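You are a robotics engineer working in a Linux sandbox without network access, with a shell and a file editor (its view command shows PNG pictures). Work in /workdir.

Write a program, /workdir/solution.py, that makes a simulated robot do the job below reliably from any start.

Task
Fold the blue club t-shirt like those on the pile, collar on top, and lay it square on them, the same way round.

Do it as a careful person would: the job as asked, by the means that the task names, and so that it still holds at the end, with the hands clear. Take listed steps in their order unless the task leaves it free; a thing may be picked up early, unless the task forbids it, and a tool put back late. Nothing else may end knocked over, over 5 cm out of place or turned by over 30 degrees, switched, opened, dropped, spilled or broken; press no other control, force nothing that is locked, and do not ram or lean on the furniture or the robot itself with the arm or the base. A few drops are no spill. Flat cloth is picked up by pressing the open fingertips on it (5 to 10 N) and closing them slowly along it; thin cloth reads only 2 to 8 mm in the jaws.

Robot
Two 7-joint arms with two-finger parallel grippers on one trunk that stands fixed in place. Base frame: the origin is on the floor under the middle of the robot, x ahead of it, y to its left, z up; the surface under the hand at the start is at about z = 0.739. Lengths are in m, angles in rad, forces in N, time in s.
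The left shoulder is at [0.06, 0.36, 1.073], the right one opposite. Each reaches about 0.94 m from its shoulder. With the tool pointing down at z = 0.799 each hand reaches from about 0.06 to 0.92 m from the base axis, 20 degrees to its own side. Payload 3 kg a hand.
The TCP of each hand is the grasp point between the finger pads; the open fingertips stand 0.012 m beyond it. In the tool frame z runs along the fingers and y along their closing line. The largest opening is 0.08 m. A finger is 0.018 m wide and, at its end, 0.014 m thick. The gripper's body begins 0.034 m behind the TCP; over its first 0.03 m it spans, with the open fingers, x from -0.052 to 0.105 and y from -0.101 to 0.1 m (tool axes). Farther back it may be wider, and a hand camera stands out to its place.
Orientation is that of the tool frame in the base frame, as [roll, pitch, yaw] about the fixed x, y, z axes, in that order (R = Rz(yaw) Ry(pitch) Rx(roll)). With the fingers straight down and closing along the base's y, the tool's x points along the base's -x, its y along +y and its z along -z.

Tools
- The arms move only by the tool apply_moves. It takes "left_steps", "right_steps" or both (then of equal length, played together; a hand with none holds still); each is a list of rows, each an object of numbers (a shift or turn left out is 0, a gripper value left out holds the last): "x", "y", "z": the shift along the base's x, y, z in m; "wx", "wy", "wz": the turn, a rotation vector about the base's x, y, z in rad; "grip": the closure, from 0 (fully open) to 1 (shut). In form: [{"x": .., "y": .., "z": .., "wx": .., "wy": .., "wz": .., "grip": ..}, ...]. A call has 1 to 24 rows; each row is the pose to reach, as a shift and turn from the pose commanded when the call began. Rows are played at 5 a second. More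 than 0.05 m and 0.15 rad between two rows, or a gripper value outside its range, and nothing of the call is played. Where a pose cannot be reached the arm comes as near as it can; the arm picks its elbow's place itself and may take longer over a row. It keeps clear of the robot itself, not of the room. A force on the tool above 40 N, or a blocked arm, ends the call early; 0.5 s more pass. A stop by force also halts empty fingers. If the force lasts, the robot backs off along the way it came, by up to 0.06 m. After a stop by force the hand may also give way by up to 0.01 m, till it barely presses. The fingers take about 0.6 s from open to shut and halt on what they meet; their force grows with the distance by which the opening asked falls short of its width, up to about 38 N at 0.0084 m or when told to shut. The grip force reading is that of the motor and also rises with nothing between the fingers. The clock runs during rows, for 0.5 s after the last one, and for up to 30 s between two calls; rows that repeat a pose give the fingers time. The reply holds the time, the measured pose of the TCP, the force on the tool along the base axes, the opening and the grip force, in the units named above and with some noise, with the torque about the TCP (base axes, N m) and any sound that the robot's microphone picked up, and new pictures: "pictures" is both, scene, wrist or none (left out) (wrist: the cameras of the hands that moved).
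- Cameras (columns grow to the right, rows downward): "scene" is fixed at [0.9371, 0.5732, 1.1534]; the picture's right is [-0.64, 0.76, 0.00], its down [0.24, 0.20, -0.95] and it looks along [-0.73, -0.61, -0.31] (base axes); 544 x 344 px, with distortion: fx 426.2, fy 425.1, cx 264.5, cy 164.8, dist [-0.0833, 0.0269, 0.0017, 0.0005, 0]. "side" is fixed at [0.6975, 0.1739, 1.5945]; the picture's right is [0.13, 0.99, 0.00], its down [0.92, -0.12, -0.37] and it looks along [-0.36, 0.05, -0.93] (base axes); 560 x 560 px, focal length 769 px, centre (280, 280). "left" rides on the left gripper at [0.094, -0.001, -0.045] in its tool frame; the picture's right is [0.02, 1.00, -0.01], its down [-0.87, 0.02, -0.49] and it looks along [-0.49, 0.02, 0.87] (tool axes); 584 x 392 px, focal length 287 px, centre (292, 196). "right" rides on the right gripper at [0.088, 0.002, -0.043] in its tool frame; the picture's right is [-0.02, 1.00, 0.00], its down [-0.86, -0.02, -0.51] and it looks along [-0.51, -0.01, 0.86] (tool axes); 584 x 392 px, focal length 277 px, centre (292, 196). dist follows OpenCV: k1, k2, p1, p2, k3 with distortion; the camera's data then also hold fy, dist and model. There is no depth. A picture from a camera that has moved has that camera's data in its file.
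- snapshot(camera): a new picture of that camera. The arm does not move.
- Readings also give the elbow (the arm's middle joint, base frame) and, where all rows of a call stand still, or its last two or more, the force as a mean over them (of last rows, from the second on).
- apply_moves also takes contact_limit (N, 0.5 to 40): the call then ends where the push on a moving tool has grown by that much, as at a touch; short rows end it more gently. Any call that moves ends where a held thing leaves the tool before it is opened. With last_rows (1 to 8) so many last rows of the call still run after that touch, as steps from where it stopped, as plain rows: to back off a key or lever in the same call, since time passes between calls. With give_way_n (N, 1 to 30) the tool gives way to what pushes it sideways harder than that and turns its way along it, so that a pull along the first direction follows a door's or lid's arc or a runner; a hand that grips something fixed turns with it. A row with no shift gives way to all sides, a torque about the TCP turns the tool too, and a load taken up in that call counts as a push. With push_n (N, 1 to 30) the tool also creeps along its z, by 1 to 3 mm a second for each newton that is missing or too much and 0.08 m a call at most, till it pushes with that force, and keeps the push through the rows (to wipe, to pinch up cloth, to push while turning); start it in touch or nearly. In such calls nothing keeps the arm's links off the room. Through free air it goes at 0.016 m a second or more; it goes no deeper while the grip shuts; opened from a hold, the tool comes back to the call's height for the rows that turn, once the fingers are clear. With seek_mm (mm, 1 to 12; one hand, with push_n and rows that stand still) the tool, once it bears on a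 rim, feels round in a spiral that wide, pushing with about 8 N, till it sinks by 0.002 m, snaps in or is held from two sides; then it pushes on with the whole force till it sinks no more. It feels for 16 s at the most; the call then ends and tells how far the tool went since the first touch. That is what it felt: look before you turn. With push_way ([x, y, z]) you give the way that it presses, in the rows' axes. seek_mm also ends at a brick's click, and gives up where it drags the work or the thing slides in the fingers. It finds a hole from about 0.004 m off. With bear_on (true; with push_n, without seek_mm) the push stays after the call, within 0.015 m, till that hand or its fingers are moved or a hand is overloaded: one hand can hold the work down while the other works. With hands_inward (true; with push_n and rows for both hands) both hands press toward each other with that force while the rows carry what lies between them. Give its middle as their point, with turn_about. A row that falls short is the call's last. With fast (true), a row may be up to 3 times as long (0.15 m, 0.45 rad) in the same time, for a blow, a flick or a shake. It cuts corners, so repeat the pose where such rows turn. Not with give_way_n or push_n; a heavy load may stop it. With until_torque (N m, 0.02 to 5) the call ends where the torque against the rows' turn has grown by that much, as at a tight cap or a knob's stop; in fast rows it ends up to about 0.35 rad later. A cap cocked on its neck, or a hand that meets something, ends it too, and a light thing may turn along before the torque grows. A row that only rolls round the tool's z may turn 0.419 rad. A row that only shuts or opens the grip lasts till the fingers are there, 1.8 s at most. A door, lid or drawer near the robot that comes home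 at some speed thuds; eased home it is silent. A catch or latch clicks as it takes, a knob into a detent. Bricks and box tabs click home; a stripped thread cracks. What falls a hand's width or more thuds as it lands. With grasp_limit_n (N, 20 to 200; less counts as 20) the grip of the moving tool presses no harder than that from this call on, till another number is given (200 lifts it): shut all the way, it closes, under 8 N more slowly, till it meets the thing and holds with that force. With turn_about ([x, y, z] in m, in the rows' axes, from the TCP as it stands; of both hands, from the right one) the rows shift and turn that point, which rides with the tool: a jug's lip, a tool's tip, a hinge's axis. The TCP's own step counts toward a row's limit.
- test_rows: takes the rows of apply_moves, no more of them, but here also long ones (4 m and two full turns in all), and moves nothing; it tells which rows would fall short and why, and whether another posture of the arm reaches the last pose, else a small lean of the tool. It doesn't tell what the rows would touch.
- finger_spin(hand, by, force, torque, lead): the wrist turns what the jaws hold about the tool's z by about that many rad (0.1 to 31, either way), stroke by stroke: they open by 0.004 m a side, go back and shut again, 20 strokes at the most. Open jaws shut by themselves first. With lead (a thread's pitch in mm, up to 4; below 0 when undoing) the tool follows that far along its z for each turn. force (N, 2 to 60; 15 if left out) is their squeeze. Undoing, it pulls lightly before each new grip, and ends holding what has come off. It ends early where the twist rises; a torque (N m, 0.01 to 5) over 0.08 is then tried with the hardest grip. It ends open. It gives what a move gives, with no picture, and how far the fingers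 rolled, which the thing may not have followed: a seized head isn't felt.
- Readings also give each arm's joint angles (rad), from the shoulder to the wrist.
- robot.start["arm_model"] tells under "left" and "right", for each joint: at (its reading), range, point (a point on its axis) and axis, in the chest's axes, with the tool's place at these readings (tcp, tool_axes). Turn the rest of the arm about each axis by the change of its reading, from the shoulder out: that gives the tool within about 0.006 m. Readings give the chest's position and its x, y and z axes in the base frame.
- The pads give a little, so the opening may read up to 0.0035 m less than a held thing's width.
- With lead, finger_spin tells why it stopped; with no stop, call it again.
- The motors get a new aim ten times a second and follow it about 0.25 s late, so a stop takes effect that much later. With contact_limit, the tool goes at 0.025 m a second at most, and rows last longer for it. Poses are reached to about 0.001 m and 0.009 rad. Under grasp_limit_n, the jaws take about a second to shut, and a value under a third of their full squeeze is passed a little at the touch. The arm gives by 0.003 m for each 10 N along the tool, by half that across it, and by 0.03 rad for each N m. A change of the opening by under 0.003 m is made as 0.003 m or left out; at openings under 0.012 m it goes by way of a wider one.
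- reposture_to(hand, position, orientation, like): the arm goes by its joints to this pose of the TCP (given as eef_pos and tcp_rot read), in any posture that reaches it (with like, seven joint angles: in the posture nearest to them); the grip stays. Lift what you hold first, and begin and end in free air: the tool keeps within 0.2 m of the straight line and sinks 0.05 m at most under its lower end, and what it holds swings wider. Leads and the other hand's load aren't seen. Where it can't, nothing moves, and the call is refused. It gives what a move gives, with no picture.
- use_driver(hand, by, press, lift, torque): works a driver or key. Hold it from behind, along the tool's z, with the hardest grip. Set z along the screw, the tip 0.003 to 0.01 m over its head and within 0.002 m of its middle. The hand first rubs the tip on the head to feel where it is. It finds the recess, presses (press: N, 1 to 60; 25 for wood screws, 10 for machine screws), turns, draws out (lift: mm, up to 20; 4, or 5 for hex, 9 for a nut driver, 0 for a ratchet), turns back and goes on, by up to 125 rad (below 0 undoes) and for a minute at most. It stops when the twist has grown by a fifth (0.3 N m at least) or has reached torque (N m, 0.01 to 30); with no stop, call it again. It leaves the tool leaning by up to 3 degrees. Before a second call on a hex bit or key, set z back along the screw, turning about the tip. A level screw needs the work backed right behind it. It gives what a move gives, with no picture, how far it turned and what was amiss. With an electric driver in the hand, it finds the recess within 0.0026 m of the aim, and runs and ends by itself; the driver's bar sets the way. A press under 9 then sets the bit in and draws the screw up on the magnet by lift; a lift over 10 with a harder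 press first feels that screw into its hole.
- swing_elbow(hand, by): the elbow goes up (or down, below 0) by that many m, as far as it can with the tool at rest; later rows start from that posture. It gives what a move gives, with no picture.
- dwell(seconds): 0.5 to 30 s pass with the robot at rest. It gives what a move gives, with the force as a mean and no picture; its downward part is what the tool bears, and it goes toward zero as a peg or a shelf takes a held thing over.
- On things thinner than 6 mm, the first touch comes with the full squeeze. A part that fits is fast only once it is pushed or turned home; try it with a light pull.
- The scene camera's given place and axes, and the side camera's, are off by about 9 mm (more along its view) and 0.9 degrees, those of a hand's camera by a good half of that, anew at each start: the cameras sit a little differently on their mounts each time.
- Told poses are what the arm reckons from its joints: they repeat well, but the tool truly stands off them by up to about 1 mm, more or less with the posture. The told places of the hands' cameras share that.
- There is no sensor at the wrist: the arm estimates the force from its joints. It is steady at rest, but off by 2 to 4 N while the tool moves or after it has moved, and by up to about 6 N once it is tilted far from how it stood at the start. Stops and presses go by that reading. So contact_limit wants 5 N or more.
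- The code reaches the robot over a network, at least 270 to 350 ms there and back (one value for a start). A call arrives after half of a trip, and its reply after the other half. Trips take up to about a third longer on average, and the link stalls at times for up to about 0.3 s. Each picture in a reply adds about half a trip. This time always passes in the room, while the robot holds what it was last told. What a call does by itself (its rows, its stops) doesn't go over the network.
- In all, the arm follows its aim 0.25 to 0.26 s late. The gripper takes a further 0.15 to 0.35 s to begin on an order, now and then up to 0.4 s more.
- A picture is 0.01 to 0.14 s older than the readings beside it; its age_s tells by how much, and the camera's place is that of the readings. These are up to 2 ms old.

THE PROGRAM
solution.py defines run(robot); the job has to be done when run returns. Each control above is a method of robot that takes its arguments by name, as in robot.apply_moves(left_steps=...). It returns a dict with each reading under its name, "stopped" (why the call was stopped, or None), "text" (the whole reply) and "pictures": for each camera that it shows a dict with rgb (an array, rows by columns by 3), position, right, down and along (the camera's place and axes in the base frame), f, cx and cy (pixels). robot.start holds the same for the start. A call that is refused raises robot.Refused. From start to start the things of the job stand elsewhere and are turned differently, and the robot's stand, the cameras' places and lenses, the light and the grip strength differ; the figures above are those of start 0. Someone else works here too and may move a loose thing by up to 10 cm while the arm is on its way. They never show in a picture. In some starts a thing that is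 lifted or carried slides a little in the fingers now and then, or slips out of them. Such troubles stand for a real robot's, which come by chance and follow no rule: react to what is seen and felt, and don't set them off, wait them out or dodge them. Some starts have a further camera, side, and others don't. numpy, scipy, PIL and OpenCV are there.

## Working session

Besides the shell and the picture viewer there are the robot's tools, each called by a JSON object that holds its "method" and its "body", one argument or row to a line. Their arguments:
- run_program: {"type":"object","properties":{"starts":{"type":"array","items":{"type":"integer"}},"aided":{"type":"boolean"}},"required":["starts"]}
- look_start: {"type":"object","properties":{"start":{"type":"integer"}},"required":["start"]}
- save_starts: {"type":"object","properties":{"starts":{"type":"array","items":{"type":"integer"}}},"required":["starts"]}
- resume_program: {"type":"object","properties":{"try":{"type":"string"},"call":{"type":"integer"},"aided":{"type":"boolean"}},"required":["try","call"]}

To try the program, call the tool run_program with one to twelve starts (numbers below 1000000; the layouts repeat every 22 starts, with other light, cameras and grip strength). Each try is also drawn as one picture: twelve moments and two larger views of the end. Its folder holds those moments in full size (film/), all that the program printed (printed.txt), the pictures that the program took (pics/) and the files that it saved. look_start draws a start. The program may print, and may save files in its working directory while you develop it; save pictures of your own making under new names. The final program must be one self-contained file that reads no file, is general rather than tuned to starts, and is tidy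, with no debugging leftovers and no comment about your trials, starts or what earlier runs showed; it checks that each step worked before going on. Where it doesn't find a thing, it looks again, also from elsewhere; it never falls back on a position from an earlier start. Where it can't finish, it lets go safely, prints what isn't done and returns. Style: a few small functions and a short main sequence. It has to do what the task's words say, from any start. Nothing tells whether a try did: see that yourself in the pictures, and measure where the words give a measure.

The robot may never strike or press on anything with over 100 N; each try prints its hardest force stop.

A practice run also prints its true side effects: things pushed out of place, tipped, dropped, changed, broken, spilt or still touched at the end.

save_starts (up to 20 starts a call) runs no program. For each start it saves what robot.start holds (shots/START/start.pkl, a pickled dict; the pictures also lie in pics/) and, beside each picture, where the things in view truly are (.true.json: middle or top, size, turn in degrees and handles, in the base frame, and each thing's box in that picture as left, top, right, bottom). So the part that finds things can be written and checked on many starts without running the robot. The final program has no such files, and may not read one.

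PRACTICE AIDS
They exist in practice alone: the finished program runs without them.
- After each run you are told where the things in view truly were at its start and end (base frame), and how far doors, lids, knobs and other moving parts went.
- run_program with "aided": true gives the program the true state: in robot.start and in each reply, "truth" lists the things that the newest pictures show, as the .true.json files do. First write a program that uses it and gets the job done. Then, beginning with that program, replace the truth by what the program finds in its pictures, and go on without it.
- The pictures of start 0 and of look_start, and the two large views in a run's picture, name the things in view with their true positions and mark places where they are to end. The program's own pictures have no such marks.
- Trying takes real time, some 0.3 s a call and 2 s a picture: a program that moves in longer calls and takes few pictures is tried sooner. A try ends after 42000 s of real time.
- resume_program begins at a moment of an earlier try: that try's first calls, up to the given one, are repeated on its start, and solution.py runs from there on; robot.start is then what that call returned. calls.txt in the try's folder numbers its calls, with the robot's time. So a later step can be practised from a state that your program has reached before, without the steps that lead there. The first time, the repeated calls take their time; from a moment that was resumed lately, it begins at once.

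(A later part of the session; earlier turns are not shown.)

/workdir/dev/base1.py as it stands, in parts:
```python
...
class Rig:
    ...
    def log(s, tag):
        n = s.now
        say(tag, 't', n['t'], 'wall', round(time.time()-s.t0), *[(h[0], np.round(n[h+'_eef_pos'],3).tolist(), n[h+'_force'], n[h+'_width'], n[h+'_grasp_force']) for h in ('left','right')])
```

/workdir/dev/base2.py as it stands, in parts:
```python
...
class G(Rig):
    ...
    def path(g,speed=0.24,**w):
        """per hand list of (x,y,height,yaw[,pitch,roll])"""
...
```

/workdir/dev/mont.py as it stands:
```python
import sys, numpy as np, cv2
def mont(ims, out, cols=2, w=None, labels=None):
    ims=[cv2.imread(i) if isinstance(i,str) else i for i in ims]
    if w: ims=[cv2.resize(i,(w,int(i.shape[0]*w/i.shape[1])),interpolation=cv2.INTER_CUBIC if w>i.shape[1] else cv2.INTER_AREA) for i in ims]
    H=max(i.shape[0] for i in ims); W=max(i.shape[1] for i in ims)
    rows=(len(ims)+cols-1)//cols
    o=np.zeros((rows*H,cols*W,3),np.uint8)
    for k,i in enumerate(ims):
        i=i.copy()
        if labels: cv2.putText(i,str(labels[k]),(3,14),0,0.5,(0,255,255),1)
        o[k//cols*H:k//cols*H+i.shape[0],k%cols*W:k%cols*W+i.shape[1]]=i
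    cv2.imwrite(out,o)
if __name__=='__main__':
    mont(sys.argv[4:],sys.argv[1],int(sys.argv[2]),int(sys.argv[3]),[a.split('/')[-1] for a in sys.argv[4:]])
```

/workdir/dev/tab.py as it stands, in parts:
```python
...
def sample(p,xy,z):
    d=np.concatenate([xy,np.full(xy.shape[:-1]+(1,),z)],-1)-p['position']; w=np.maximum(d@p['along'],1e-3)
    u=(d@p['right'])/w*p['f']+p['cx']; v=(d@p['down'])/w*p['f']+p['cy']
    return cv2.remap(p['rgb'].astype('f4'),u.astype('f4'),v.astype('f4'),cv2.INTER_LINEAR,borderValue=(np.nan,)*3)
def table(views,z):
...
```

View /workdir/v/m.png

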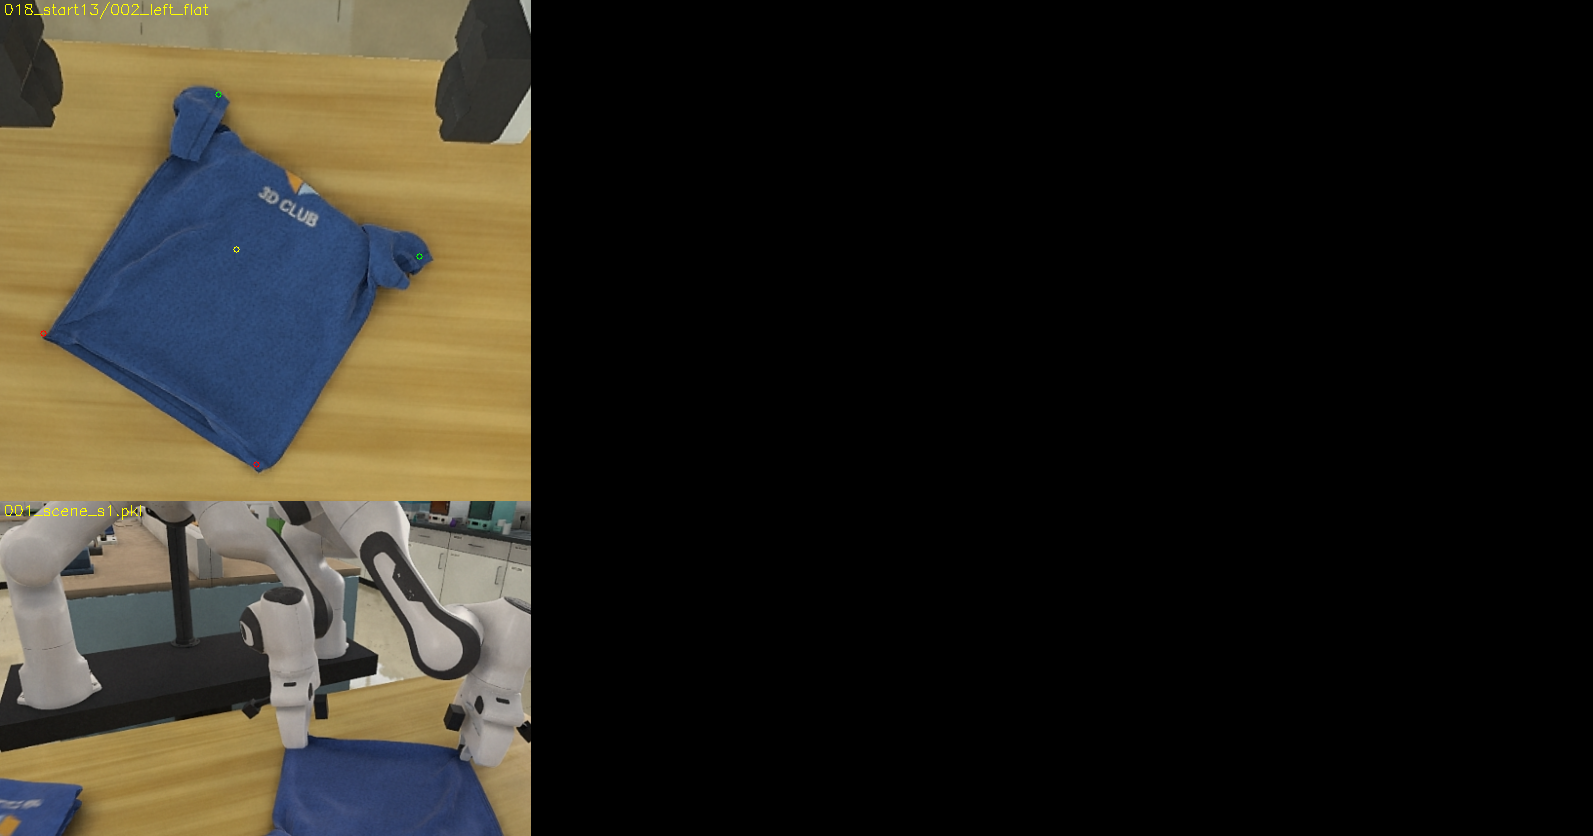

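```bash
mkdir -p /workdir/src; cd /workdir; cat > src/a_rig.py <<'E'
"""Fold the crumpled club t-shirt and lay it on the pile of folded ones.

The shirt is hung from its corners until it lies flat and face up. One two-handed lay folds
both sides under, a second one halves it onto the pile. The pile is slid to where both hands
reach it, and slid back to its place at the end.

Places and directions in the plane of the table are complex numbers, x + iy.
"""
import itertools
from collections import namedtuple

import cv2
import numpy as np
from scipy import ndimage
from scipy.optimize import least_squares
from scipy.spatial.transform import Rotation

HANDS = ('left', 'right')
SIDE = {'left': 1, 'right': -1}
SHOULDER = {'left': 0.06 + 0.36j, 'right': 0.06 - 0.36j}
SHOULDER_Z = 1.073
MAX_STRETCH = 0.695                     # from shoulder to wrist, with the elbow still bent
FINGERTIP = 0.012

SHIRT_WIDTH, SHIRT_LENGTH = 0.336, 0.468
LOGO_FROM_HEM = 0.354
PILE_WIDTH, PILE_LENGTH, PILE_HEIGHT = 0.215, 0.244, 0.042
STRIP_WIDTH = 0.20                      # with the sides folded under; it widens a little in the air

# A hand: TCP place, TCP height over the table, the way from its camera to its fingers, and the
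# lean about the closing line (above 0 lifts the camera's side).
Pose = namedtuple('Pose', 'at height yaw pitch')
# A garment: its middle and the way its collar points.
Place = namedtuple('Place', 'at way')


class Trouble(Exception):
    """A step did not work."""


def unit(z):
    return z / np.abs(z)


def wrap(angle):
    return (angle + np.pi) % (2 * np.pi) - np.pi


def other(hand):
    return 'right' if hand == 'left' else 'left'


# ---------------------------------------------------------------- arms

def stretch(arm, fingers):
    """Distance from shoulder to wrist, for the TCP at `arm` from the shoulder."""
    along = (arm * fingers).sum(-1)
    across = np.linalg.norm(arm - along[..., None] * fingers, axis=-1)
    return np.hypot(along - 0.207, across - 0.088)


def tool_axes(yaw, pitch):
    return Rotation.from_euler('yz', np.stack([pitch + np.pi, yaw], -1))


def wrist_turn(hand, at, yaw):
    """How far a yaw turns the wrist from the middle of its range."""
    return wrap(yaw - np.angle(at - SHOULDER[hand]) + SIDE[hand] * np.pi / 4)


def pose(hand, at, height, yaw, pitch=0.0):
    """A pose, with its yaw on the turn that the wrist's range allows."""
    middle = np.angle(at - SHOULDER[hand]) - SIDE[hand] * np.pi / 4
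    return Pose(at, height, middle + wrist_turn(hand, at, yaw), pitch)


def rest_pose(hand):
    return pose(hand, 0.38 + 0.33j * SIDE[hand], 0.35, -SIDE[hand] * np.pi / 2)


class Arms:
    """Moves the hands through poses."""

    def __init__(self, robot):
        self.robot, self.reading = robot, robot.start
        self.table_z = SHOULDER_Z - 0.33    # only for the first look round; then it is measured
        self.pose = {hand: self.measured_pose(hand) for hand in HANDS}

    def position(self, hand):
        return np.array(self.reading[hand + '_eef_pos'], float)

    def rotation(self, hand):
        return Rotation.from_euler('xyz', self.reading[hand + '_tcp_rot'])

    def measured_pose(self, hand):
        x, y, z = self.position(hand)
        pitch, _, yaw = self.rotation(hand).as_euler('yxz')
        return pose(hand, x + 1j * y, z - self.table_z, yaw, wrap(pitch - np.pi))

    def holds(self, hand):
        return 0.0007 < self.reading[hand + '_width'] < 0.022

    def arm_vector(self, hand, at, height):
        flat = at - SHOULDER[hand]
        return np.stack([flat.real, flat.imag, height + self.table_z - SHOULDER_Z], -1)

    def frames(self, hand, track):
        """Positions and rotations along a track; the fingers tilt outward where reach needs it."""
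        at, (height, yaw, pitch) = track[:, 0], track[:, 1:].real.T
        arm, axes = self.arm_vector(hand, at, height), tool_axes(yaw, pitch)
        hinge = np.cross([0, 0, -1.0], arm)
        hinge /= np.linalg.norm(hinge, axis=1, keepdims=True)
        tilts, fingers = np.arange(0, 1.9, 0.02), axes.apply([0, 0, 1.0])
        need = [stretch(arm, Rotation.from_rotvec(hinge * t).apply(fingers)) for t in tilts]
        tilt = tilts[np.maximum(need, MAX_STRETCH).argmin(0)]
        return (np.c_[at.real, at.imag, height + self.table_z],
                Rotation.from_rotvec(hinge * tilt[:, None]) * axes)

    def tracks(self, ways, speed, ease):
        """One frame a row for each hand, beginning with the one it has. `ease` rows are averaged."""
        tracks = {hand: np.array([self.pose[hand]], complex) for hand in ways}
        fine = np.linspace(0, 1, 9)
        for goals in zip(*ways.values()):
            legs = {hand: (tracks[hand][-1], np.array(goal) - tracks[hand][-1])
                    for hand, goal in zip(ways, goals)}
            seconds = np.full(len(fine) - 1, 1e-4)
            for hand, (begin, step) in legs.items():
                places, axes = self.frames(hand, begin + fine[:, None] * step)
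                turns = (axes[1:] * axes[:-1].inv()).magnitude()
                shifts = np.linalg.norm(np.diff(places, axis=0), axis=1)
                seconds = np.maximum(seconds, np.maximum(shifts, turns / 3) / speed)
            clock = np.r_[0, np.cumsum(seconds)]
            ticks = np.linspace(0, clock[-1], int(np.ceil(clock[-1] * 5)) + 1)[1:]
            share = np.interp(ticks, clock, fine)[:, None]
            for hand, (begin, step) in legs.items():
                tracks[hand] = np.r_[tracks[hand], begin + share * step]
        frames = {}
        for hand, track in tracks.items():
            padded = np.pad(track, ((ease - 1, ease - 1), (0, 0)), 'edge')
            track = np.lib.stride_tricks.sliding_window_view(padded, ease, axis=0).mean(-1)
            places, axes = self.frames(hand, track)
            fade = np.linspace(1, 0, len(track))[:, None]
            askew = (self.rotation(hand) * axes[0].inv()).as_rotvec()
            frames[hand] = (places + fade * (self.position(hand) - places[0]),
                            Rotation.from_rotvec(fade * askew) * axes)
        return frames

    @staticmethod
    def rows(frames, begin, picks, **grip):
        steps = {}
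        for hand, (places, axes) in frames.items():
            moves = np.c_[places[picks] - places[begin], (axes[picks] * axes[begin].inv()).as_rotvec()]
            steps[hand + '_steps'] = [dict(zip(('x', 'y', 'z', 'wx', 'wy', 'wz'), move), **grip)
                                      for move in moves.tolist()]
        return steps

    def play(self, **call):
        self.reading = self.robot.apply_moves(**call)

    def can(self, ways):
        """Whether the robot finds that the hands get through these poses."""
        frames = self.tracks(ways, 0.4, 1)
        last = len(next(iter(frames.values()))[0]) - 1
        picks = np.unique(np.linspace(1, last, 24).round().astype(int))
        try:
            return 'fall short' not in self.robot.test_rows(**self.rows(frames, 0, picks))['text']
        except self.robot.Refused:
            return False

    def move(self, ways, speed=0.5, ease=1, opening=None, **limits):
        """Take each hand through its list of poses; the lists are equally long."""
        frames = self.tracks(ways, speed, ease)
        grip = {} if opening is None else {'grip': 1 - opening / 0.08}
        count = len(next(iter(frames.values()))[0])
        if speed > 0.2:
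            limits['fast'] = True
        for begin in range(0, count - 1, 24):
            picks = np.arange(begin + 1, min(begin + 25, count))
            self.play(**self.rows(frames, begin, picks, **grip), **limits)
            short = max(np.linalg.norm(places[picks[-1]] - self.position(hand))
                        for hand, (places, _) in frames.items())
            if self.reading['stopped'] or short > 0.025:
                self.pose.update({hand: self.measured_pose(hand) for hand in ways})
                raise Trouble(self.reading['stopped'] or 'an arm fell short')
        self.pose.update({hand: way[-1] for hand, way in ways.items()})

    def raised(self, hand, height):
        return self.pose[hand]._replace(height=max(self.pose[hand].height, height))

    def press(self, hands, rows, force):
        """Lower the fingertips until they bear with `force`, then play `rows`."""
        self.play(**{hand + '_steps': [{}] * 6 + rows for hand in hands}, push_n=force)
        for hand in hands:
            self.pose[hand] = self.pose[hand]._replace(height=self.position(hand)[2] - self.table_z)

E
cat > src/b_see.py <<'E'

# ---------------------------------------------------------------- pictures

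CELL = 0.002
GRID = np.add.outer(np.arange(0.1, 1.3, CELL), 1j * np.arange(-0.9, 0.9, CELL))


def camera_axes(picture):
    return np.c_[picture['right'], picture['down'], picture['along']]


def matched_rays(shots):
    """Features seen in two pictures: which pictures, and the rays in their cameras' axes."""
    sift, found, matches = cv2.SIFT_create(1200, contrastThreshold=0.012), [], []
    for _, picture in shots:
        points, looks = sift.detectAndCompute(cv2.cvtColor(picture['rgb'], cv2.COLOR_RGB2GRAY), None)
        pixels = np.reshape([p.pt for p in points], (-1, 2)) - [picture['cx'], picture['cy']]
        found.append((np.c_[pixels / picture['f'], np.ones(len(pixels))], looks))
    for i, j in itertools.combinations([k for k, f in enumerate(found) if len(f[0]) > 2], 2):
        matches += [(i, j, *found[i][0][best.queryIdx], *found[j][0][best.trainIdx])
                    for best, second in cv2.BFMatcher().knnMatch(found[i][1], found[j][1], 2)
                    if best.distance < 0.7 * second.distance]
    matches = np.reshape(matches, (-1, 8))
    return matches[:, :2].astype(int), matches[:, 2:].reshape(-1, 2, 3)


def calibrate(shots):
    """Turn and shift of each hand camera that make matched rays meet, and the table's height."""
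    which, rays = matched_rays(shots)
    axes = np.array([camera_axes(picture) for _, picture in shots])[which]
    eyes = np.array([picture['position'] for _, picture in shots])[which]
    owner = np.array([HANDS.index(hand) for hand, _ in shots])[which]

    def meet(errors):
        errors = errors.reshape(2, 6)
        ways = (axes @ Rotation.from_rotvec(errors[:, :3]).as_matrix()[owner] @ rays[..., None])[..., 0]
        origins = eyes + (axes @ errors[owner, 3:, None])[..., 0]
        normal, base = np.cross(ways[:, 0], ways[:, 1]), origins[:, 1] - origins[:, 0]
        size = np.linalg.norm(normal, axis=1) + 1e-9
        depth = (np.cross(base, ways[:, 1]) * normal).sum(1) / size ** 2
        return (base * normal).sum(1) / size, origins[:, 0, 2] + depth * ways[:, 0, 2]

    errors, usual = np.zeros(12), np.tile([0.006] * 3 + [0.004] * 3, 2)
    for gate in (0.03, 0.01, 0.004, 0.002):
        gap, z = meet(errors)
        good = (abs(gap) < gate) & (abs(z - SHOULDER_Z + 0.3) < 0.12)
        if good.sum() < 15:
            raise Trouble('the table was not seen well enough')
        errors = least_squares(lambda e: np.r_[meet(e)[0][good] * 3 / gate, 0.5 * e / usual],
                               errors, loss='soft_l1', x_scale=usual).x
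    z = meet(errors)[1][good]
    return dict(zip(HANDS, errors.reshape(2, 6))), np.percentile(z, 25)


def corrected(picture, error):
    axes = camera_axes(picture)
    right, down, along = (axes @ Rotation.from_rotvec(error[:3]).as_matrix()).T
    return dict(picture, position=picture['position'] + axes @ error[3:], right=right, down=down, along=along)


def top_view(picture, z):
    """The picture's colours on GRID at height z; NaN where it shows nothing."""
    points = np.dstack([GRID.real, GRID.imag, np.full(GRID.shape, z)]) - picture['position']
    seen = (points @ camera_axes(picture)).astype(np.float32)
    pixels = seen[..., :2] / np.maximum(seen[..., 2:], 1e-3) * picture['f'] + [picture['cx'], picture['cy']]
    return cv2.remap(picture['rgb'].astype(np.float32), pixels.astype(np.float32), None,
                     cv2.INTER_LINEAR, borderValue=(np.nan,) * 3)


def blueness(view):
    return (view[..., 2] - view[..., 0]) / (view[..., 2] + view[..., 0] + 10)


def morph(mask, operation, size):
    cells = int(size / CELL) | 1
    disc = cv2.getStructuringElement(cv2.MORPH_ELLIPSE, (cells, cells))
    return cv2.morphologyEx(mask.astype(np.uint8), operation, disc) > 0


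def blobs(mask, least_area):
    """The connected parts of a mask, largest first."""
    labels, _ = ndimage.label(mask)
    areas = np.bincount(labels.ravel())[1:] * CELL ** 2
    return [labels == k + 1 for k in np.argsort(-areas) if areas[k] >= least_area]


def outline(mask):
    """Points round a blob, CELL apart."""
    rings, _ = cv2.findContours(mask.astype(np.uint8), cv2.RETR_EXTERNAL, cv2.CHAIN_APPROX_NONE)
    columns, rows = max(rings, key=len)[:, 0].T
    ring = GRID[rows, columns]
    run = np.r_[0, np.cumsum(abs(np.diff(ring)))]
    return np.interp(np.arange(0, run[-1], CELL), run, ring)


def covers(mask, points):
    cells = (points - GRID[0, 0]) / CELL
    return mask[np.clip(np.rint(cells.real).astype(int), 0, GRID.shape[0] - 1),
                np.clip(np.rint(cells.imag).astype(int), 0, GRID.shape[1] - 1)]


def patch(along, across):
    """Points that fill a rectangle."""
    return np.add.outer(np.arange(*along, CELL), 1j * np.arange(*across, CELL))


def outside(points, place, length=PILE_LENGTH, width=PILE_WIDTH):
    """Signed distance of points from a rectangle, by default a folded shirt."""
    local = (points - place.at) / place.way
    x, y = abs(local.real) - length / 2, abs(local.imag) - width / 2
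    return np.hypot(np.maximum(x, 0), np.maximum(y, 0)) + np.minimum(np.maximum(x, y), 0)


def corners(ring):
    """Convex corners of an outline: index, inner angle and inward direction."""
    behind, ahead = np.roll(ring, 16) - ring, np.roll(ring, -16) - ring
    sense = np.sign((ring.conj() * np.roll(ring, -1)).imag.sum())
    angle = (sense * np.angle(behind * ahead.conj())) % (2 * np.pi)
    smooth = ndimage.gaussian_filter1d(angle, 2, mode='wrap')
    sharp = (smooth == ndimage.minimum_filter1d(smooth, 25, mode='wrap')) & (angle < 2.6)
    return [(k, angle[k], unit(ahead[k]) * np.exp(0.5j * sense * angle[k])) for k in np.flatnonzero(sharp)]


def logos(view, cloth):
    """The printed cubes that lie open on the cloth, each with the way to its collar."""
    light = view.sum(-1)
    printed = cloth & ((blueness(view) < 0.15) | (light > 1.45 * np.nanmedian(light[cloth])))
    found = []
    for cube in blobs(morph(morph(printed, cv2.MORPH_CLOSE, 0.006), cv2.MORPH_OPEN, 0.03), 0.0016):
        orange = cube & (blueness(view) < -0.2)
        if cube.sum() * CELL ** 2 < 0.008 and 0.12 < orange.sum() / cube.sum() < 0.55:
            middle = GRID[cube].mean()
            found.append(Place(middle, unit(GRID[orange].mean() - middle) * np.exp(-2.1j)))
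    return found


class Table:
    """The table top, as the rectangle round everything of its colour."""

    def __init__(self, views):
        wood = np.zeros(GRID.shape, bool)
        ahead = (abs(GRID.real - 0.72) < 0.15) & (abs(GRID.imag) < 0.45)
        for view in views:
            view = cv2.GaussianBlur(view, (0, 0), 1.5)
            warmth = np.log((view[..., 0] + 8) / (view[..., 2] + 8))
            usual, high = np.nanpercentile(warmth[ahead & ~(blueness(view) > 0.1)], [50, 84])
            alike = warmth > usual - np.clip(4 * (high - usual), 0.07, 0.35)
            for part in blobs(morph(alike, cv2.MORPH_OPEN, 0.02), 0.1)[:1]:
                wood |= part
        if not wood.any():
            raise Trouble('the table was not found')
        ring = outline(wood)
        ways = np.exp(1j * np.arange(-0.75, 0.75, 0.005))
        turned = ring / ways[:, None]
        self.way = ways[np.argmin(np.ptp(turned.real, axis=1) * np.ptp(turned.imag, axis=1))]
        ring = ring / self.way
        self.near, self.far = ring.real.min(), ring.real.max()
        self.right, self.left = ring.imag.min(), ring.imag.max()

    def from_edges(self, points):
        depth = (points / self.way).real
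        return np.minimum(depth - self.near, self.far - depth)

    def from_ends(self, points):
        across = (points / self.way).imag
        return np.minimum(across - self.right, self.left - across)

    def cloth_in(self, view):
        near = (self.from_edges(GRID) > -0.08) & (self.from_ends(GRID) > 0.012)
        blue = morph((blueness(view) > 0.15) & near, cv2.MORPH_OPEN, 0.006)
        return ndimage.binary_fill_holes(blue)


def parallax(picture, points, z_from, z_to):
    """Where the rays through points at one height cross another height."""
    x, y, z = picture['position']
    return x + 1j * y + (points - x - 1j * y) * (z - z_to) / (z - z_from)


def find_pile(picture, table, table_z):
    """The share of the pile's outline that the picture shows, and the pile's place."""
    top = table_z + PILE_HEIGHT - 0.004
    view = top_view(picture, top)
    best = (0, None)
    for cloth in blobs(table.cloth_in(view), 0.035):
        upper = outline(cloth)
        lower = parallax(picture, upper, top, table_z + 0.004)

        def misfit(values):
            place = Place(values[0] + 1j * values[1], np.exp(1j * values[2]))
            return np.minimum(outside(upper, place), outside(lower, place))

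        for logo, turn in itertools.product(logos(view, cloth), (-0.25, 0.25)):
            guess = [logo.at.real, logo.at.imag, np.angle(logo.way) + turn]
            fit = least_squares(misfit, guess, loss='cauchy', f_scale=0.006, x_scale=[1, 1, 8])
            share = (abs(fit.fun) < 0.011).sum() * CELL / (2 * PILE_LENGTH + 2 * PILE_WIDTH)
            if share > best[0]:
                best = (share, Place(fit.x[0] + 1j * fit.x[1], np.exp(1j * fit.x[2])))
    return best

E
cat > dev/t1.py <<'E'
import pickle,glob,time,sys
sys.path.insert(0,'dev')
exec(open('src/a_rig.py').read()+open('src/b_see.py').read())
out={}
for d in sorted(glob.glob('runs/01[67]_start*'),key=lambda d:int(d.split('start')[1])):
    s=pickle.load(open(d+'/start.pkl','rb')); t0=time.time()
    shots=[(f.split('_')[-2],pickle.load(open(f,'rb'))[0]) for f in sorted(glob.glob(d+'/snap*'))]+[(h,s['pictures'][h]) for h in HANDS]
    err,z=calibrate(shots)
    P=sorted((t for t in s['truth'] if t['name'].startswith('fold')),key=lambda t:t['centre'][2]); zt=P[0]['foot_top_z'][0]+0.001; top=P[-1]
    pics=[corrected(p,err[h]) for h,p in shots]
    T=Table([top_view(p,zt) for p in pics[:2]+pics[4:6]])
    f=[find_pile(p,T,zt) for p in pics[:2]+pics[4:6]]
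    tp=Place(top['centre'][0]+1j*top['centre'][1],np.exp(1j*np.radians(top['yaw']+90)))
    print(d.split('start')[1],'dz',round((z-zt)*1000,1),'table',round(np.degrees(np.angle(T.way))),np.round([T.near,T.far-T.near,T.left,T.left-T.right],2),[(round(float(sh),2),complex(np.round((p.at-tp.at)/tp.way*1000)),round(np.degrees(np.angle(p.way/tp.way)))) for sh,p in f if p],round(time.time()-t0,1))
    out[int(d.split('start')[1])]=(T.__dict__,tuple(tp),zt)
pickle.dump(out,open('dev/layouts.pkl','wb'))
E
python3 dev/t1.py
```

```text
0 dz 30.1 table 11 [0.3  0.71 0.57 1.32] [(0.47, (-17+9j), -3), (0.55, (-16+3j), -5), (0.43, (-14+31j), 24), (0.53, (-14+5j), -6)] 1.1
1 dz -2.5 table -11 [0.28 0.7  0.59 1.32] [(0.5, (6-15j), 5), (0.5, (3+1j), -11)] 0.9
2 dz 15.6 table 8 [0.33 0.71 0.46 1.32] [(0.54, (-12+4j), -5), (0.49, (8+2j), -6)] 1.0
3 dz 21.9 table 0 [0.37 0.7  0.6  1.31] [(0.49, (-11+8j), -5), (0.47, (-8+8j), -5)] 1.0
4 dz 5.1 table -8 [0.28 0.71 0.68 1.32] [(0.58, (7-8j), 7), (0.57, (7-8j), 7)] 0.9
5 dz 29.9 table 0 [0.34 0.71 0.74 1.32] [(0.56, (8-7j), 6), (0.46, (5-4j), -13)] 0.8
6 dz 20.8 table -15 [0.48 0.7  0.77 1.32] [(0.51, (-15+4j), -5), (0.51, (-13+5j), -6)] 0.9
7 dz 20.3 table -1 [0.36 0.71 0.61 1.32] [(0.55, (1-7j), 8), (0.56, (3-6j), 8)] 0.9
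8 dz 27.9 table 11 [0.28 0.7  0.6  1.32] [(0.44, (-12-20j), 3), (0.59, (-1-7j), 7), (0.58, (1-5j), 7)] 1.1
9 dz 34.1 table -2 [0.27 0.7  0.72 1.32] [(0.47, (-14+8j), -3), (0.59, (1-7j), 7), (0.57, (2-6j), 7)] 0.9
10 dz 13.2 table 10 [0.39 0.7  0.49 1.32] [(0.46, (-14+8j), -4)] 0.8
11 dz 26.3 table -13 [0.51 0.71 0.77 1.32] [(0.48, (-13+10j), -3), (0.54, (-15+5j), -5), (0.54, (-1-4j), 9)] 0.9
12 dz 30.0 table -2 [0.36 0.7  0.61 1.32] [(0.48, (-14+8j), -4), (0.5, (7-16j), 4)] 0.9
13 dz 8.8 table -4 [0.29 0.71 0.63 1.32] [(0.52, (-12+6j), -5), (0.49, (-3+3j), -11)] 0.8
14 dz 28.3 table 15 [0.34 0.7  0.57 1.31] [(0.49, (2-4j), -14), (0.51, (-15+5j), -6), (0.51, (-13+4j), -6)] 1.0
15 dz 17.8 table 1 [0.28 0.71 0.52 1.32] [(0.53, (-16+5j), -6), (0.48, (11+4j), -5)] 0.8
16 dz 30.0 table 3 [0.31 0.71 0.68 1.32] [(0.41, (3+6j), 6), (0.57, (1-8j), 8), (0.5, (-5+35j), 13), (0.57, (2-7j), 8)] 0.9
17 dz 25.9 table 13 [0.34 0.71 0.6  1.32] [(0.45, (8+8j), -2), (0.52, (-17+6j), -4), (0.52, (-14+6j), -4)] 1.0
18 dz 25.6 table -3 [0.27 0.71 0.6  1.32] [(0.57, (3-5j), 8), (0.55, (7-6j), 6)] 0.9
19 dz 30.8 table -14 [0.51 0.71 0.77 1.32] [(0.55, (-15+4j), -5)] 0.8
20 dz 10.9 table -14 [0.35 0.7  0.66 1.31] [(0.47, (-10+9j), -5), (0.5, (6-16j), 4)] 0.9
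21 dz 17.4 table 14 [0.33 0.7  0.5  1.32] [(0.58, (7-7j), 7)] 0.9
24 dz 22.3 table 8 [0.26 0.7  0.66 1.32] [(0.5, (-1+6j), -8), (0.46, (6-3j), 11)] 0.9
```

```bash
cd /workdir; cat > dev/t2.py <<'E'
import pickle,glob,time,sys
sys.path.insert(0,'dev')
from mont import mont
exec(open('src/a_rig.py').read()+open('src/b_see.py').read())
ims=[];lab=[]
for k in (0,8,9,14,16,17,11,5):
    d=glob.glob(f'runs/01[67]_start{k}')[0]
    s=pickle.load(open(d+'/start.pkl','rb'))
    shots=[(f.split('_')[-2],pickle.load(open(f,'rb'))[0]) for f in sorted(glob.glob(d+'/snap*'))]+[(h,s['pictures'][h]) for h in HANDS]
    err,z=calibrate(shots)
    P=sorted((t for t in s['truth'] if t['name'].startswith('fold')),key=lambda t:t['centre'][2]); zt=P[0]['foot_top_z'][0]+0.001; top=P[-1]
    pics=[corrected(p,err[h]) for h,p in shots]
    tp=Place(top['centre'][0]+1j*top['centre'][1],np.exp(1j*np.radians(top['yaw']+90)))
    v=np.nan_to_num(top_view(pics[5 if k!=5 else 4],zt+0.036)); r=0.0008
    q=(tp.at+tp.way*np.add.outer(np.arange(.15,-.15,-r),1j*np.arange(.15,-.15,-r))-GRID[0,0])/CELL
    im=cv2.remap(v,q.imag.astype('f4'),q.real.astype('f4'),2).clip(0,255).astype('u1')[...,::-1].copy()
    cv2.rectangle(im,(int((.15-.1075)/r),int((.15-.122)/r)),(int((.15+.1075)/r),int((.15+.122)/r)),(0,0,255),1)
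    ims.append(im); lab.append(k)
mont(ims,'v/m.png',4,None,lab)
E
python3 dev/t2.py
```

```text
(no output)
```

View /workdir/v/m.png

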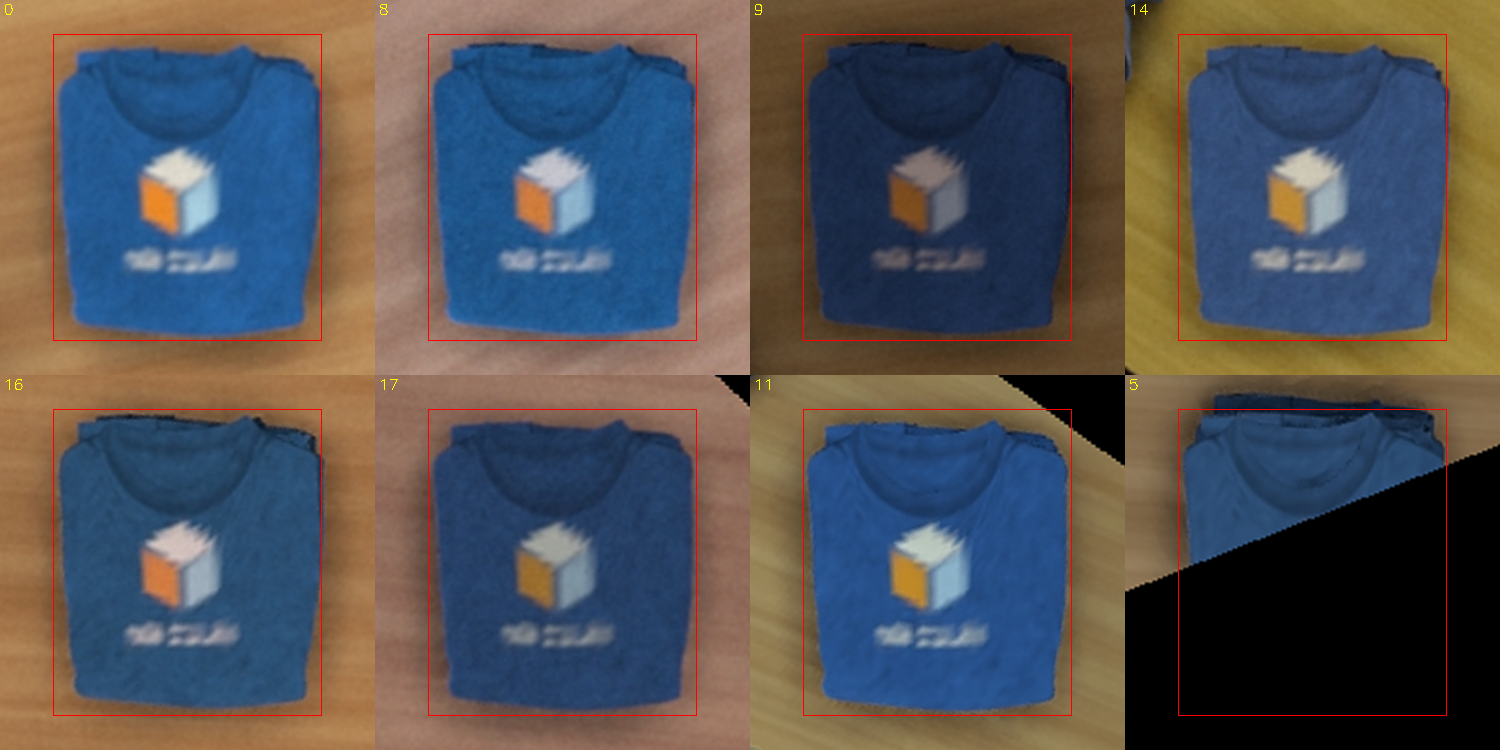

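```bash
cd /workdir; sed -i 's/^PILE_WIDTH, PILE_LENGTH, PILE_HEIGHT = .*/PILE_WIDTH, PILE_LENGTH, PILE_HEIGHT = 0.20, 0.227, 0.042/; s/^STRIP_WIDTH = 0.20 /STRIP_WIDTH = 0.19 /' src/a_rig.py; sed -i "s/f_scale=0.006/f_scale=0.01/" src/b_see.py; python3 dev/t1.py | cut -d']' -f2-
```

```text
 [(0.86, (-3-6j), 1), (0.93, (-4-3j), -1), (0.65, (-3-7j), 1), (0.94, (-4-2j), -1)] 0.9
 [(0.89, (2-2j), -2), (0.89, (6-2j), -2)] 0.8
 [(0.98, (-2-3j), 0), (0.68, (-5-4j), 3)] 0.9
 [(0.92, (-1-2j), -1), (0.89, (2-1j), -1)] 0.9
 [(0.94, (5-2j), -1), (0.94, (5-2j), -1)] 0.9
 [(0.96, (6-1j), -2), (0.83, (6-5j), -3)] 0.7
 [(0.94, (-3-4j), 0), (0.94, (-2-3j), -1)] 0.8
 [(0.97, (-2-2j), -1), (0.99, -1j, -1)] 0.9
 [(0.65, (-3-11j), 2), (0.99, (-3-3j), -2), (1.0, (-2-1j), -2)] 1.0
 [(0.9, (-2-5j), 0), (0.99, (-2-3j), -2), (0.98, (-1-2j), -2)] 0.8
 [(0.87, (-3-4j), -2)] 0.8
 [(0.82, (-4-2j), -3), (0.97, (-4-2j), 0), (0.97, (-3-1j), 0)] 0.9
 [(0.93, (-4-2j), -1), (0.69, (-0-4j), -1)] 0.9
 [(0.97, (-2-2j), 0), (0.94, (-2-2j), -1)] 0.8
 [(0.85, (3-6j), -4), (0.93, (-4-3j), -1), (0.93, (-3-4j), -1)] 1.0
 [(0.91, (-3-3j), 1), (0.67, (-2-4j), 2)] 0.9
 [(0.79, (-1-4j), -4), (0.95, (-2-4j), -1), (0.6, (-4+26j), 10), (0.95, (1-3j), -2)] 0.9
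 [(0.82, (-2-4j), -3), (0.89, (-3-3j), 1), (0.97, (-3-1j), 0)] 1.2
 [(0.96, (1-1j), -1), (0.96, (4+0j), -1)] 1.0
 [(0.92, (-2-3j), 1)] 0.9
 [(0.89, (-0-1j), -2), (0.9, (1-2j), -3)] 0.9
 [(0.98, (5-1j), -3)] 0.9
 [(0.91, (4+1j), -2), (0.87, (2-1j), -2)] 0.9
```

```bash
cd /workdir; sed -i 's/^MAX_STRETCH = 0.695/MAX_STRETCH = 0.703/' src/a_rig.py; cat > src/c_plan.py <<'E'

# ---------------------------------------------------------------- where to do things

SPOTS = np.add.outer(np.arange(0.3, 0.96, 0.02), 1j * np.arange(-0.5, 0.51, 0.025)).ravel()
HAND_LINES = 1j * np.exp(1j * np.radians(np.arange(-70, 71, 5)))    # from the right hand to the left
PUSH_HEIGHT = 0.018


def over(excess, scale):
    return (np.maximum(excess, 0) / scale) ** 2


def choices(*axes):
    """Every combination of the given values, as flat arrays."""
    return [a.ravel() for a in np.meshgrid(*axes, indexing='ij')]


def ranked(cost, at, way, count=8):
    """Indices of the cheapest placements, no two of them alike."""
    cost = cost.copy()
    for _ in range(count):
        k = np.argmin(cost)
        yield k
        cost[(abs(at - at[k]) < 0.07) & (abs(way - way[k]) < 0.2)] = np.inf


class Room:
    """Costs of putting hands and cloth at places, given the table and where the pile stands."""

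    def __init__(self, table, *piles):
        self.table, self.piles = table, piles

    def near_pile(self, at, margin):
        return sum(over(margin - outside(at, pile), 0.015) for pile in self.piles)

    def hand(self, hand, at, height, margin=0.11):
        radius = abs(at - SHOULDER[hand])
        reach = np.interp(height, [0.02, 0.12, 0.3, 0.62], [0.845, 0.875, 0.895, 0.855])
        cost = over(radius - reach + 0.11, 0.08) + over(radius - reach, 0.004)
        cost = cost + over(0.34 - radius, 0.03) + over(0.3 - at.real, 0.02)
        cost = cost + over(0.17 - self.table.from_ends(at), 0.005)
        return cost + self.near_pile(at, margin if height < 0.12 else 0.03)

    def grasp(self, hand, at, margin=0.11):
        return self.hand(hand, at, 0.02, margin) + over(0.04 - self.table.from_edges(at), 0.008)

    @staticmethod
    def crossing(left, right, height):
        """Cost of one arm reaching across the other."""
        skew = abs(np.angle((left - right) / (1j * (left + right))))
        return over(skew - 0.5, 0.45) + over(skew - (1.2 if height > 0.2 else 1.6), 0.04)

    def hands(self, left, right, height, margin=0.11):
        return (self.hand('left', left, height, margin) + self.hand('right', right, height, margin)
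                + self.crossing(left, right, height))

    def grasps(self, left, right, margin=0.11):
        return (self.grasp('left', left, margin) + self.grasp('right', right, margin)
                + self.crossing(left, right, 0))

    def either_grasps(self, one, two, margin=0.11):
        return np.minimum(self.grasps(one, two, margin), self.grasps(two, one, margin))

    def cloth(self, *points, overhang=0.05):
        return sum(over(0.015 - self.table.from_edges(at), overhang)
                   + over(0.03 - self.table.from_ends(at), 0.015) + self.near_pile(at, 0.04)
                   for at in points)


def plan_trail(room, hand, held_at, length):
    """Where one hand ends, and the way back along the shirt that it has drawn out behind it."""
    end, back = choices(SPOTS, np.exp(1j * np.radians(np.arange(0, 360, 10))))
    tail = end + back * length
    cost = room.hand(hand, end, 0.04) + room.hand(hand, tail, length) + room.either_grasps(end, tail, 0.08)
    cost += room.cloth(*(tail - back * (0.12 + 0.13j * side) for side in (1, -1)), overhang=0.02)
    k = np.argmin(cost + over(abs(tail - held_at), 0.7))
    return end[k], back[k]


def plan_lay(room, span, length, senses, by_hem):
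    """Ways to lay down a shirt that hangs from both hands.

    Gives the costs, the hands' middle at the end, their line, the way from them to the tail,
    and the room taken that way: where the table is shallow, the rest goes into a pleat.
    """
    middle, line, sense, extent = choices(SPOTS, HAND_LINES, senses, np.unique(np.minimum([0.31, 0.37, 1], length)))
    back, half = -1j * line * sense, line * span / 2
    tail, swept = middle + back * (extent - 0.03), middle - 0.05 * back
    margin = 0.11 if by_hem else 0.07
    cost = room.hands(tail + half, tail - half, length) + room.grasps(middle + half, middle - half, margin)
    cost += room.hands(swept + half, swept - half, 0.02, margin) / 3 + 4 * (extent < length)
    if by_hem:
        cost += room.cloth(tail, *(tail - 0.08 * back + 0.24 * side * line for side in (1, -1)), overhang=0.09)
        cost += room.cloth(tail - 0.05 * back, overhang=0.015)
        folds = [side * line * STRIP_WIDTH / 2 for side in (1, -1)]
        cost += np.min([room.either_grasps(middle + fold, tail - 0.03 * back + fold) for fold in folds], 0)
    else:
        for side in (1, -1):
            cost += room.either_grasps(middle + side * half, tail + side * 0.09 * line) / 2
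    return cost, middle, line, back, extent


def edge_grips(strip, pile):
    """Where the left and the right hand take the strip, to lay it the way the pile lies."""
    half = 1j * strip.way * np.sign(pile.way.real) * (STRIP_WIDTH / 2 - 0.012)
    return strip.at + half, strip.at - half


def plan_strip(room, lay_spot, collar_hand, held_side):
    """Costs and places for the shirt with its sides folded under."""
    middle, line = choices(SPOTS, HAND_LINES)
    strip = Place(middle, line * SIDE[collar_hand])
    across, half = -1j * held_side * strip.way, line * 0.2
    held = middle - across * STRIP_WIDTH / 2
    cost = room.hands(held - 0.03 * across + half, held - 0.03 * across - half, 0.02)
    for shift, height in ((-0.03, 0.38), (0.26, 0.19)):
        cost += room.hands(held + shift * across + half, held + shift * across - half, height) / 2
    both = Room(room.table, *room.piles, lay_spot)
    rim = [middle + strip.way * (x + 1j * y) for x in (-0.24, -0.1, 0.1, 0.24) for y in (-0.11, 0.11)]
    cost += both.cloth(*rim, overhang=0.015) + 2 * both.grasps(*edge_grips(strip, lay_spot), 0.13)
    return cost, strip


def lay_spot_cost(table, pile):
    """How hard it is for both hands to lay the shirt on a pile that stands there."""
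    room, half = Room(table), 1j * pile.way * np.sign(pile.way.real) * 0.085
    cost = 0
    for along, height in ((0.12, 0.31), (-0.14, 0.07)):
        middle = pile.at + along * pile.way
        cost = cost + room.hands(middle + half, middle - half, height)
    return cost


def pushed(pile, heading, length, bend, slant):
    """The pile's place and the heading after two fingertips have pushed it along an arc."""
    turn = length * bend
    shift = heading * np.exp(1j * (slant + turn / 2)) * length * np.sinc(turn / (2 * np.pi))
    return Place(pile.at + shift, pile.way * np.exp(1j * turn)), heading * np.exp(1j * turn)


def pusher_cost(table, hand, at, heading, pitch):
    flat = at - SHOULDER[hand]
    arm = np.stack([flat.real, flat.imag, np.full(at.shape, -0.32)], -1)
    lean = heading * np.sin(pitch)
    need = stretch(arm, np.stack([lean.real, lean.imag, np.full(at.shape, -np.cos(pitch))], -1))
    return (over(need - 0.69, 0.03) + over(need - 0.72, 0.002) + over(0.27 - need, 0.01)
            + over(abs(wrist_turn(hand, at, np.angle(-heading))) - 2.65, 0.05)
            + over(0.04 + 0.25 * pitch - table.from_ends(at), 0.005))


def plan_pushes(table, pile, goal_cost, from_shirt, pitch, to_return):
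    """Pushes that bring the pile nearer to a goal, best first: hand, poses and the pile's new place."""
    face, length, bend, slant = choices(1j ** np.arange(4), np.arange(0.015, 0.5, 0.015),
                                        np.linspace(-3, 3, 19), np.linspace(-0.24, 0.24, 7))
    gap = np.where(abs(face.real) > 0.5, PILE_LENGTH, PILE_WIDTH) / 2 + 0.016
    common = over(length, 0.3) + over(abs(bend), 5) + over(abs(slant), 0.5)
    there, back = dict.fromkeys(HANDS, 0), dict.fromkeys(HANDS, 0)
    for share in (0, 0.5, 1):
        place, heading = pushed(pile, pile.way * face, length * share, bend, slant)
        common += over(0.1 - table.from_edges(place.at), 0.01) + over(0.17 - table.from_ends(place.at), 0.01)
        for x, y in itertools.product((-0.12, 0, 0.12), (-0.105, 0.105)):
            now = min(0.04, covers(from_shirt, pile.at + pile.way * (x + 1j * y)))
            common += over(now - covers(from_shirt, place.at + place.way * (x + 1j * y)), 0.015)
        for y in (-0.05, 0.05):
            common += over(0.025 - covers(from_shirt, place.at - heading * (gap + 0.02 + 1j * y)), 0.01)
        for hand in HANDS:
            there[hand] += pusher_cost(table, hand, place.at - heading * gap, heading, pitch)
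            back[hand] += pusher_cost(table, hand, place.at + heading * gap, -heading, 0.45) * to_return
    cost = common + goal_cost(place) + np.minimum(*there.values()) + np.minimum(*back.values())
    for k in ranked(cost, place.at, heading, 4):
        if cost[k] < goal_cost(pile):
            hand, poses = min(HANDS, key=lambda h: there[h][k]), []
            for run in np.linspace(0, length[k], int(length[k] / 0.06) + 2):
                after, ahead = pushed(pile, pile.way * face[k], run, bend[k], slant[k])
                poses.append(pose(hand, after.at - ahead * gap[k], PUSH_HEIGHT, np.angle(-ahead), pitch))
            yield hand, poses, after

E
cat > dev/t3.py <<'E'
import pickle,glob,time,sys
sys.path.insert(0,'dev')
from mont import mont
exec(''.join(open(f'src/{f}.py').read() for f in ('a_rig','b_see','c_plan')))
ims=[];lab=[];r=0.004
def px(z): return (int((0.8-z.imag)/r),int((1.15-z.real)/r))
def rect(im,p,l,w,c):
    cv2.polylines(im,[np.array([px(p.at+p.way*(a*l/2+1j*b*w/2)) for a,b in ((1,1),(1.2,0),(1,-1),(-1,-1),(-1,1))])],True,c,1)
far=np.ones(GRID.shape)
for k,(td,tp,zt) in pickle.load(open('dev/layouts.pkl','rb')).items():
    T=Table.__new__(Table); T.__dict__=td; home=Place(*tp); t0=time.time()
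    im=np.zeros((250,400,3),'u1'); im[cv2.resize(((T.from_edges(GRID)>0)&(T.from_ends(GRID)>0))[25:525,50:850][::-1,::-1].astype('u1'),(400,250))>0]=(50,60,70)
    p=list(plan_pushes(T,home,lambda q:lay_spot_cost(T,q),far,0.05,1)); spot=p[0][2] if p else home
    pile=home
    if abs(home.at.imag)<0.37:
        p=list(plan_pushes(T,home,lambda q:over(0.47-abs(q.at.imag),0.06),far,0.05,1)); pile=p[0][2] if p else home
    room=Room(T,pile); rect(im,home,.227,.2,(255,100,0)); rect(im,pile,.227,.2,(255,200,200)); rect(im,spot,.227,.2,(255,0,255))
    msg=[k,'spot %.1f'%lay_spot_cost(T,spot)]
    e,b=plan_trail(room,'left',0.6,0.56); cv2.arrowedLine(im,px(e+b*.56),px(e),(128,128,128))
    c=plan_lay(room,0.52,0.35,(1,-1),False)[0]; msg.append('diag %.1f'%c.min())
    for s,col in ((1,(0,255,0)),(-1,(0,0,255))):
        c,m,l,b,E=plan_lay(room,0.31,0.47,(s,),True); i=c.argmin(); rect(im,Place(m[i]+b[i]*(E[i]/2-.02),b[i]),E[i],.336,col)
        best=[]
        for side in (1,-1):
            hp=m[i]+side*1j*b[i]*.095; sp=hp+b[i]*(E[i]-.06)
            for ch in HANDS:
                g=room.grasps(sp,hp) if ch=='left' else room.grasps(hp,sp)
                cs,st=plan_strip(room,spot,ch,side); j=cs.argmin(); best.append((g+cs[j],g,Place(st.at[j],st.way[j])))
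        t,g,st=min(best,key=lambda x:x[0]); rect(im,st,.47,.19,(0,255,255) if s>0 else (0,150,255))
        msg.append('| lay%+d %.1f E%.2f A%d pinch %.1f strip %.1f'%(s,c[i],E[i],np.degrees(np.angle(l[i]/1j)),g,t-g))
    print(*msg,round(time.time()-t0,1)); ims.append(im); lab.append(k)
mont(ims,'v/m.png',4,None,lab)
E
python3 dev/t3.py
```

```text
0 spot 0.0 diag 1.6 | lay+1 3.5 E0.47 A-20 pinch 2.2 strip 20.8 | lay-1 3.4 E0.47 A-20 pinch 1.7 strip 2.6 0.6
1 spot 0.1 diag 1.6 | lay+1 3.6 E0.47 A-20 pinch 2.5 strip 3.3 | lay-1 3.6 E0.47 A20 pinch 2.2 strip 3.3 0.6
2 spot 0.1 diag 1.6 | lay+1 4.2 E0.47 A-20 pinch 2.6 strip 16.9 | lay-1 4.0 E0.47 A-20 pinch 2.3 strip 6.2 0.6
3 spot 0.0 diag 1.9 | lay+1 5.9 E0.31 A25 pinch 1.7 strip 2.6 | lay-1 5.2 E0.31 A25 pinch 1.0 strip 10.7 0.6
4 spot 0.8 diag 1.6 | lay+1 3.5 E0.47 A-20 pinch 2.2 strip 2.9 | lay-1 3.5 E0.47 A-20 pinch 2.0 strip 2.3 0.7
5 spot 2.1 diag 1.6 | lay+1 4.6 E0.47 A25 pinch 1.8 strip 8.9 | lay-1 4.4 E0.47 A-14 pinch 3.6 strip 9.0 0.7
6 spot 0.1 diag 13.4 | lay+1 8.8 E0.31 A-20 pinch 3.2 strip 45.6 | lay-1 8.7 E0.31 A20 pinch 2.4 strip 47.0 0.6
7 spot 0.0 diag 1.6 | lay+1 5.6 E0.31 A-29 pinch 1.2 strip 15.6 | lay-1 5.0 E0.47 A-20 pinch 3.0 strip 3.6 0.7
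8 spot 0.0 diag 1.7 | lay+1 3.5 E0.47 A-20 pinch 2.2 strip 14.8 | lay-1 3.4 E0.47 A-20 pinch 1.7 strip 3.0 0.7
9 spot 0.0 diag 1.6 | lay+1 3.5 E0.47 A-20 pinch 2.2 strip 12.6 | lay-1 3.4 E0.47 A-20 pinch 1.7 strip 2.8 0.7
10 spot 0.1 diag 2.1 | lay+1 6.0 E0.31 A25 pinch 1.7 strip 6.1 | lay-1 5.3 E0.31 A29 pinch 0.8 strip 13.4 0.7
11 spot 0.0 diag 16.2 | lay+1 10.5 E0.31 A-14 pinch 4.7 strip 63.3 | lay-1 9.2 E0.31 A20 pinch 3.1 strip 63.5 0.7
12 spot 0.1 diag 1.6 | lay+1 5.5 E0.31 A-25 pinch 1.5 strip 12.3 | lay-1 4.6 E0.47 A14 pinch 3.6 strip 12.3 0.7
13 spot 0.1 diag 1.6 | lay+1 3.5 E0.47 A-20 pinch 2.2 strip 7.1 | lay-1 3.4 E0.47 A-20 pinch 1.7 strip 2.4 0.7
14 spot 0.0 diag 2.8 | lay+1 4.3 E0.47 A-25 pinch 1.4 strip 45.8 | lay-1 3.7 E0.47 A-25 pinch 1.1 strip 10.5 0.7
15 spot 0.1 diag 1.6 | lay+1 3.5 E0.47 A20 pinch 2.2 strip 3.6 | lay-1 3.6 E0.47 A-20 pinch 2.2 strip 3.6 0.7
16 spot 0.0 diag 1.7 | lay+1 3.5 E0.47 A-20 pinch 2.2 strip 12.6 | lay-1 3.4 E0.47 A-20 pinch 1.7 strip 2.7 0.7
17 spot 0.1 diag 3.8 | lay+1 4.4 E0.47 A-20 pinch 2.4 strip 13.2 | lay-1 3.7 E0.47 A-25 pinch 1.1 strip 3.6 0.6
18 spot 0.0 diag 1.6 | lay+1 3.5 E0.47 A-20 pinch 2.2 strip 4.0 | lay-1 3.4 E0.47 A-20 pinch 1.7 strip 4.3 0.6
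19 spot 0.2 diag 12.5 | lay+1 9.8 E0.31 A-14 pinch 4.3 strip 53.9 | lay-1 9.0 E0.31 A20 pinch 3.1 strip 54.3 0.6
20 spot 0.1 diag 2.0 | lay+1 5.3 E0.31 A-29 pinch 1.0 strip 11.6 | lay-1 4.9 E0.47 A14 pinch 3.6 strip 11.6 0.6
21 spot 0.3 diag 1.8 | lay+1 4.1 E0.47 A-20 pinch 2.5 strip 29.7 | lay-1 3.7 E0.47 A-25 pinch 1.2 strip 5.7 0.6
24 spot 0.1 diag 1.6 | lay+1 3.5 E0.47 A20 pinch 2.2 strip 3.7 | lay-1 3.4 E0.47 A20 pinch 1.7 strip 27.1 0.5
```

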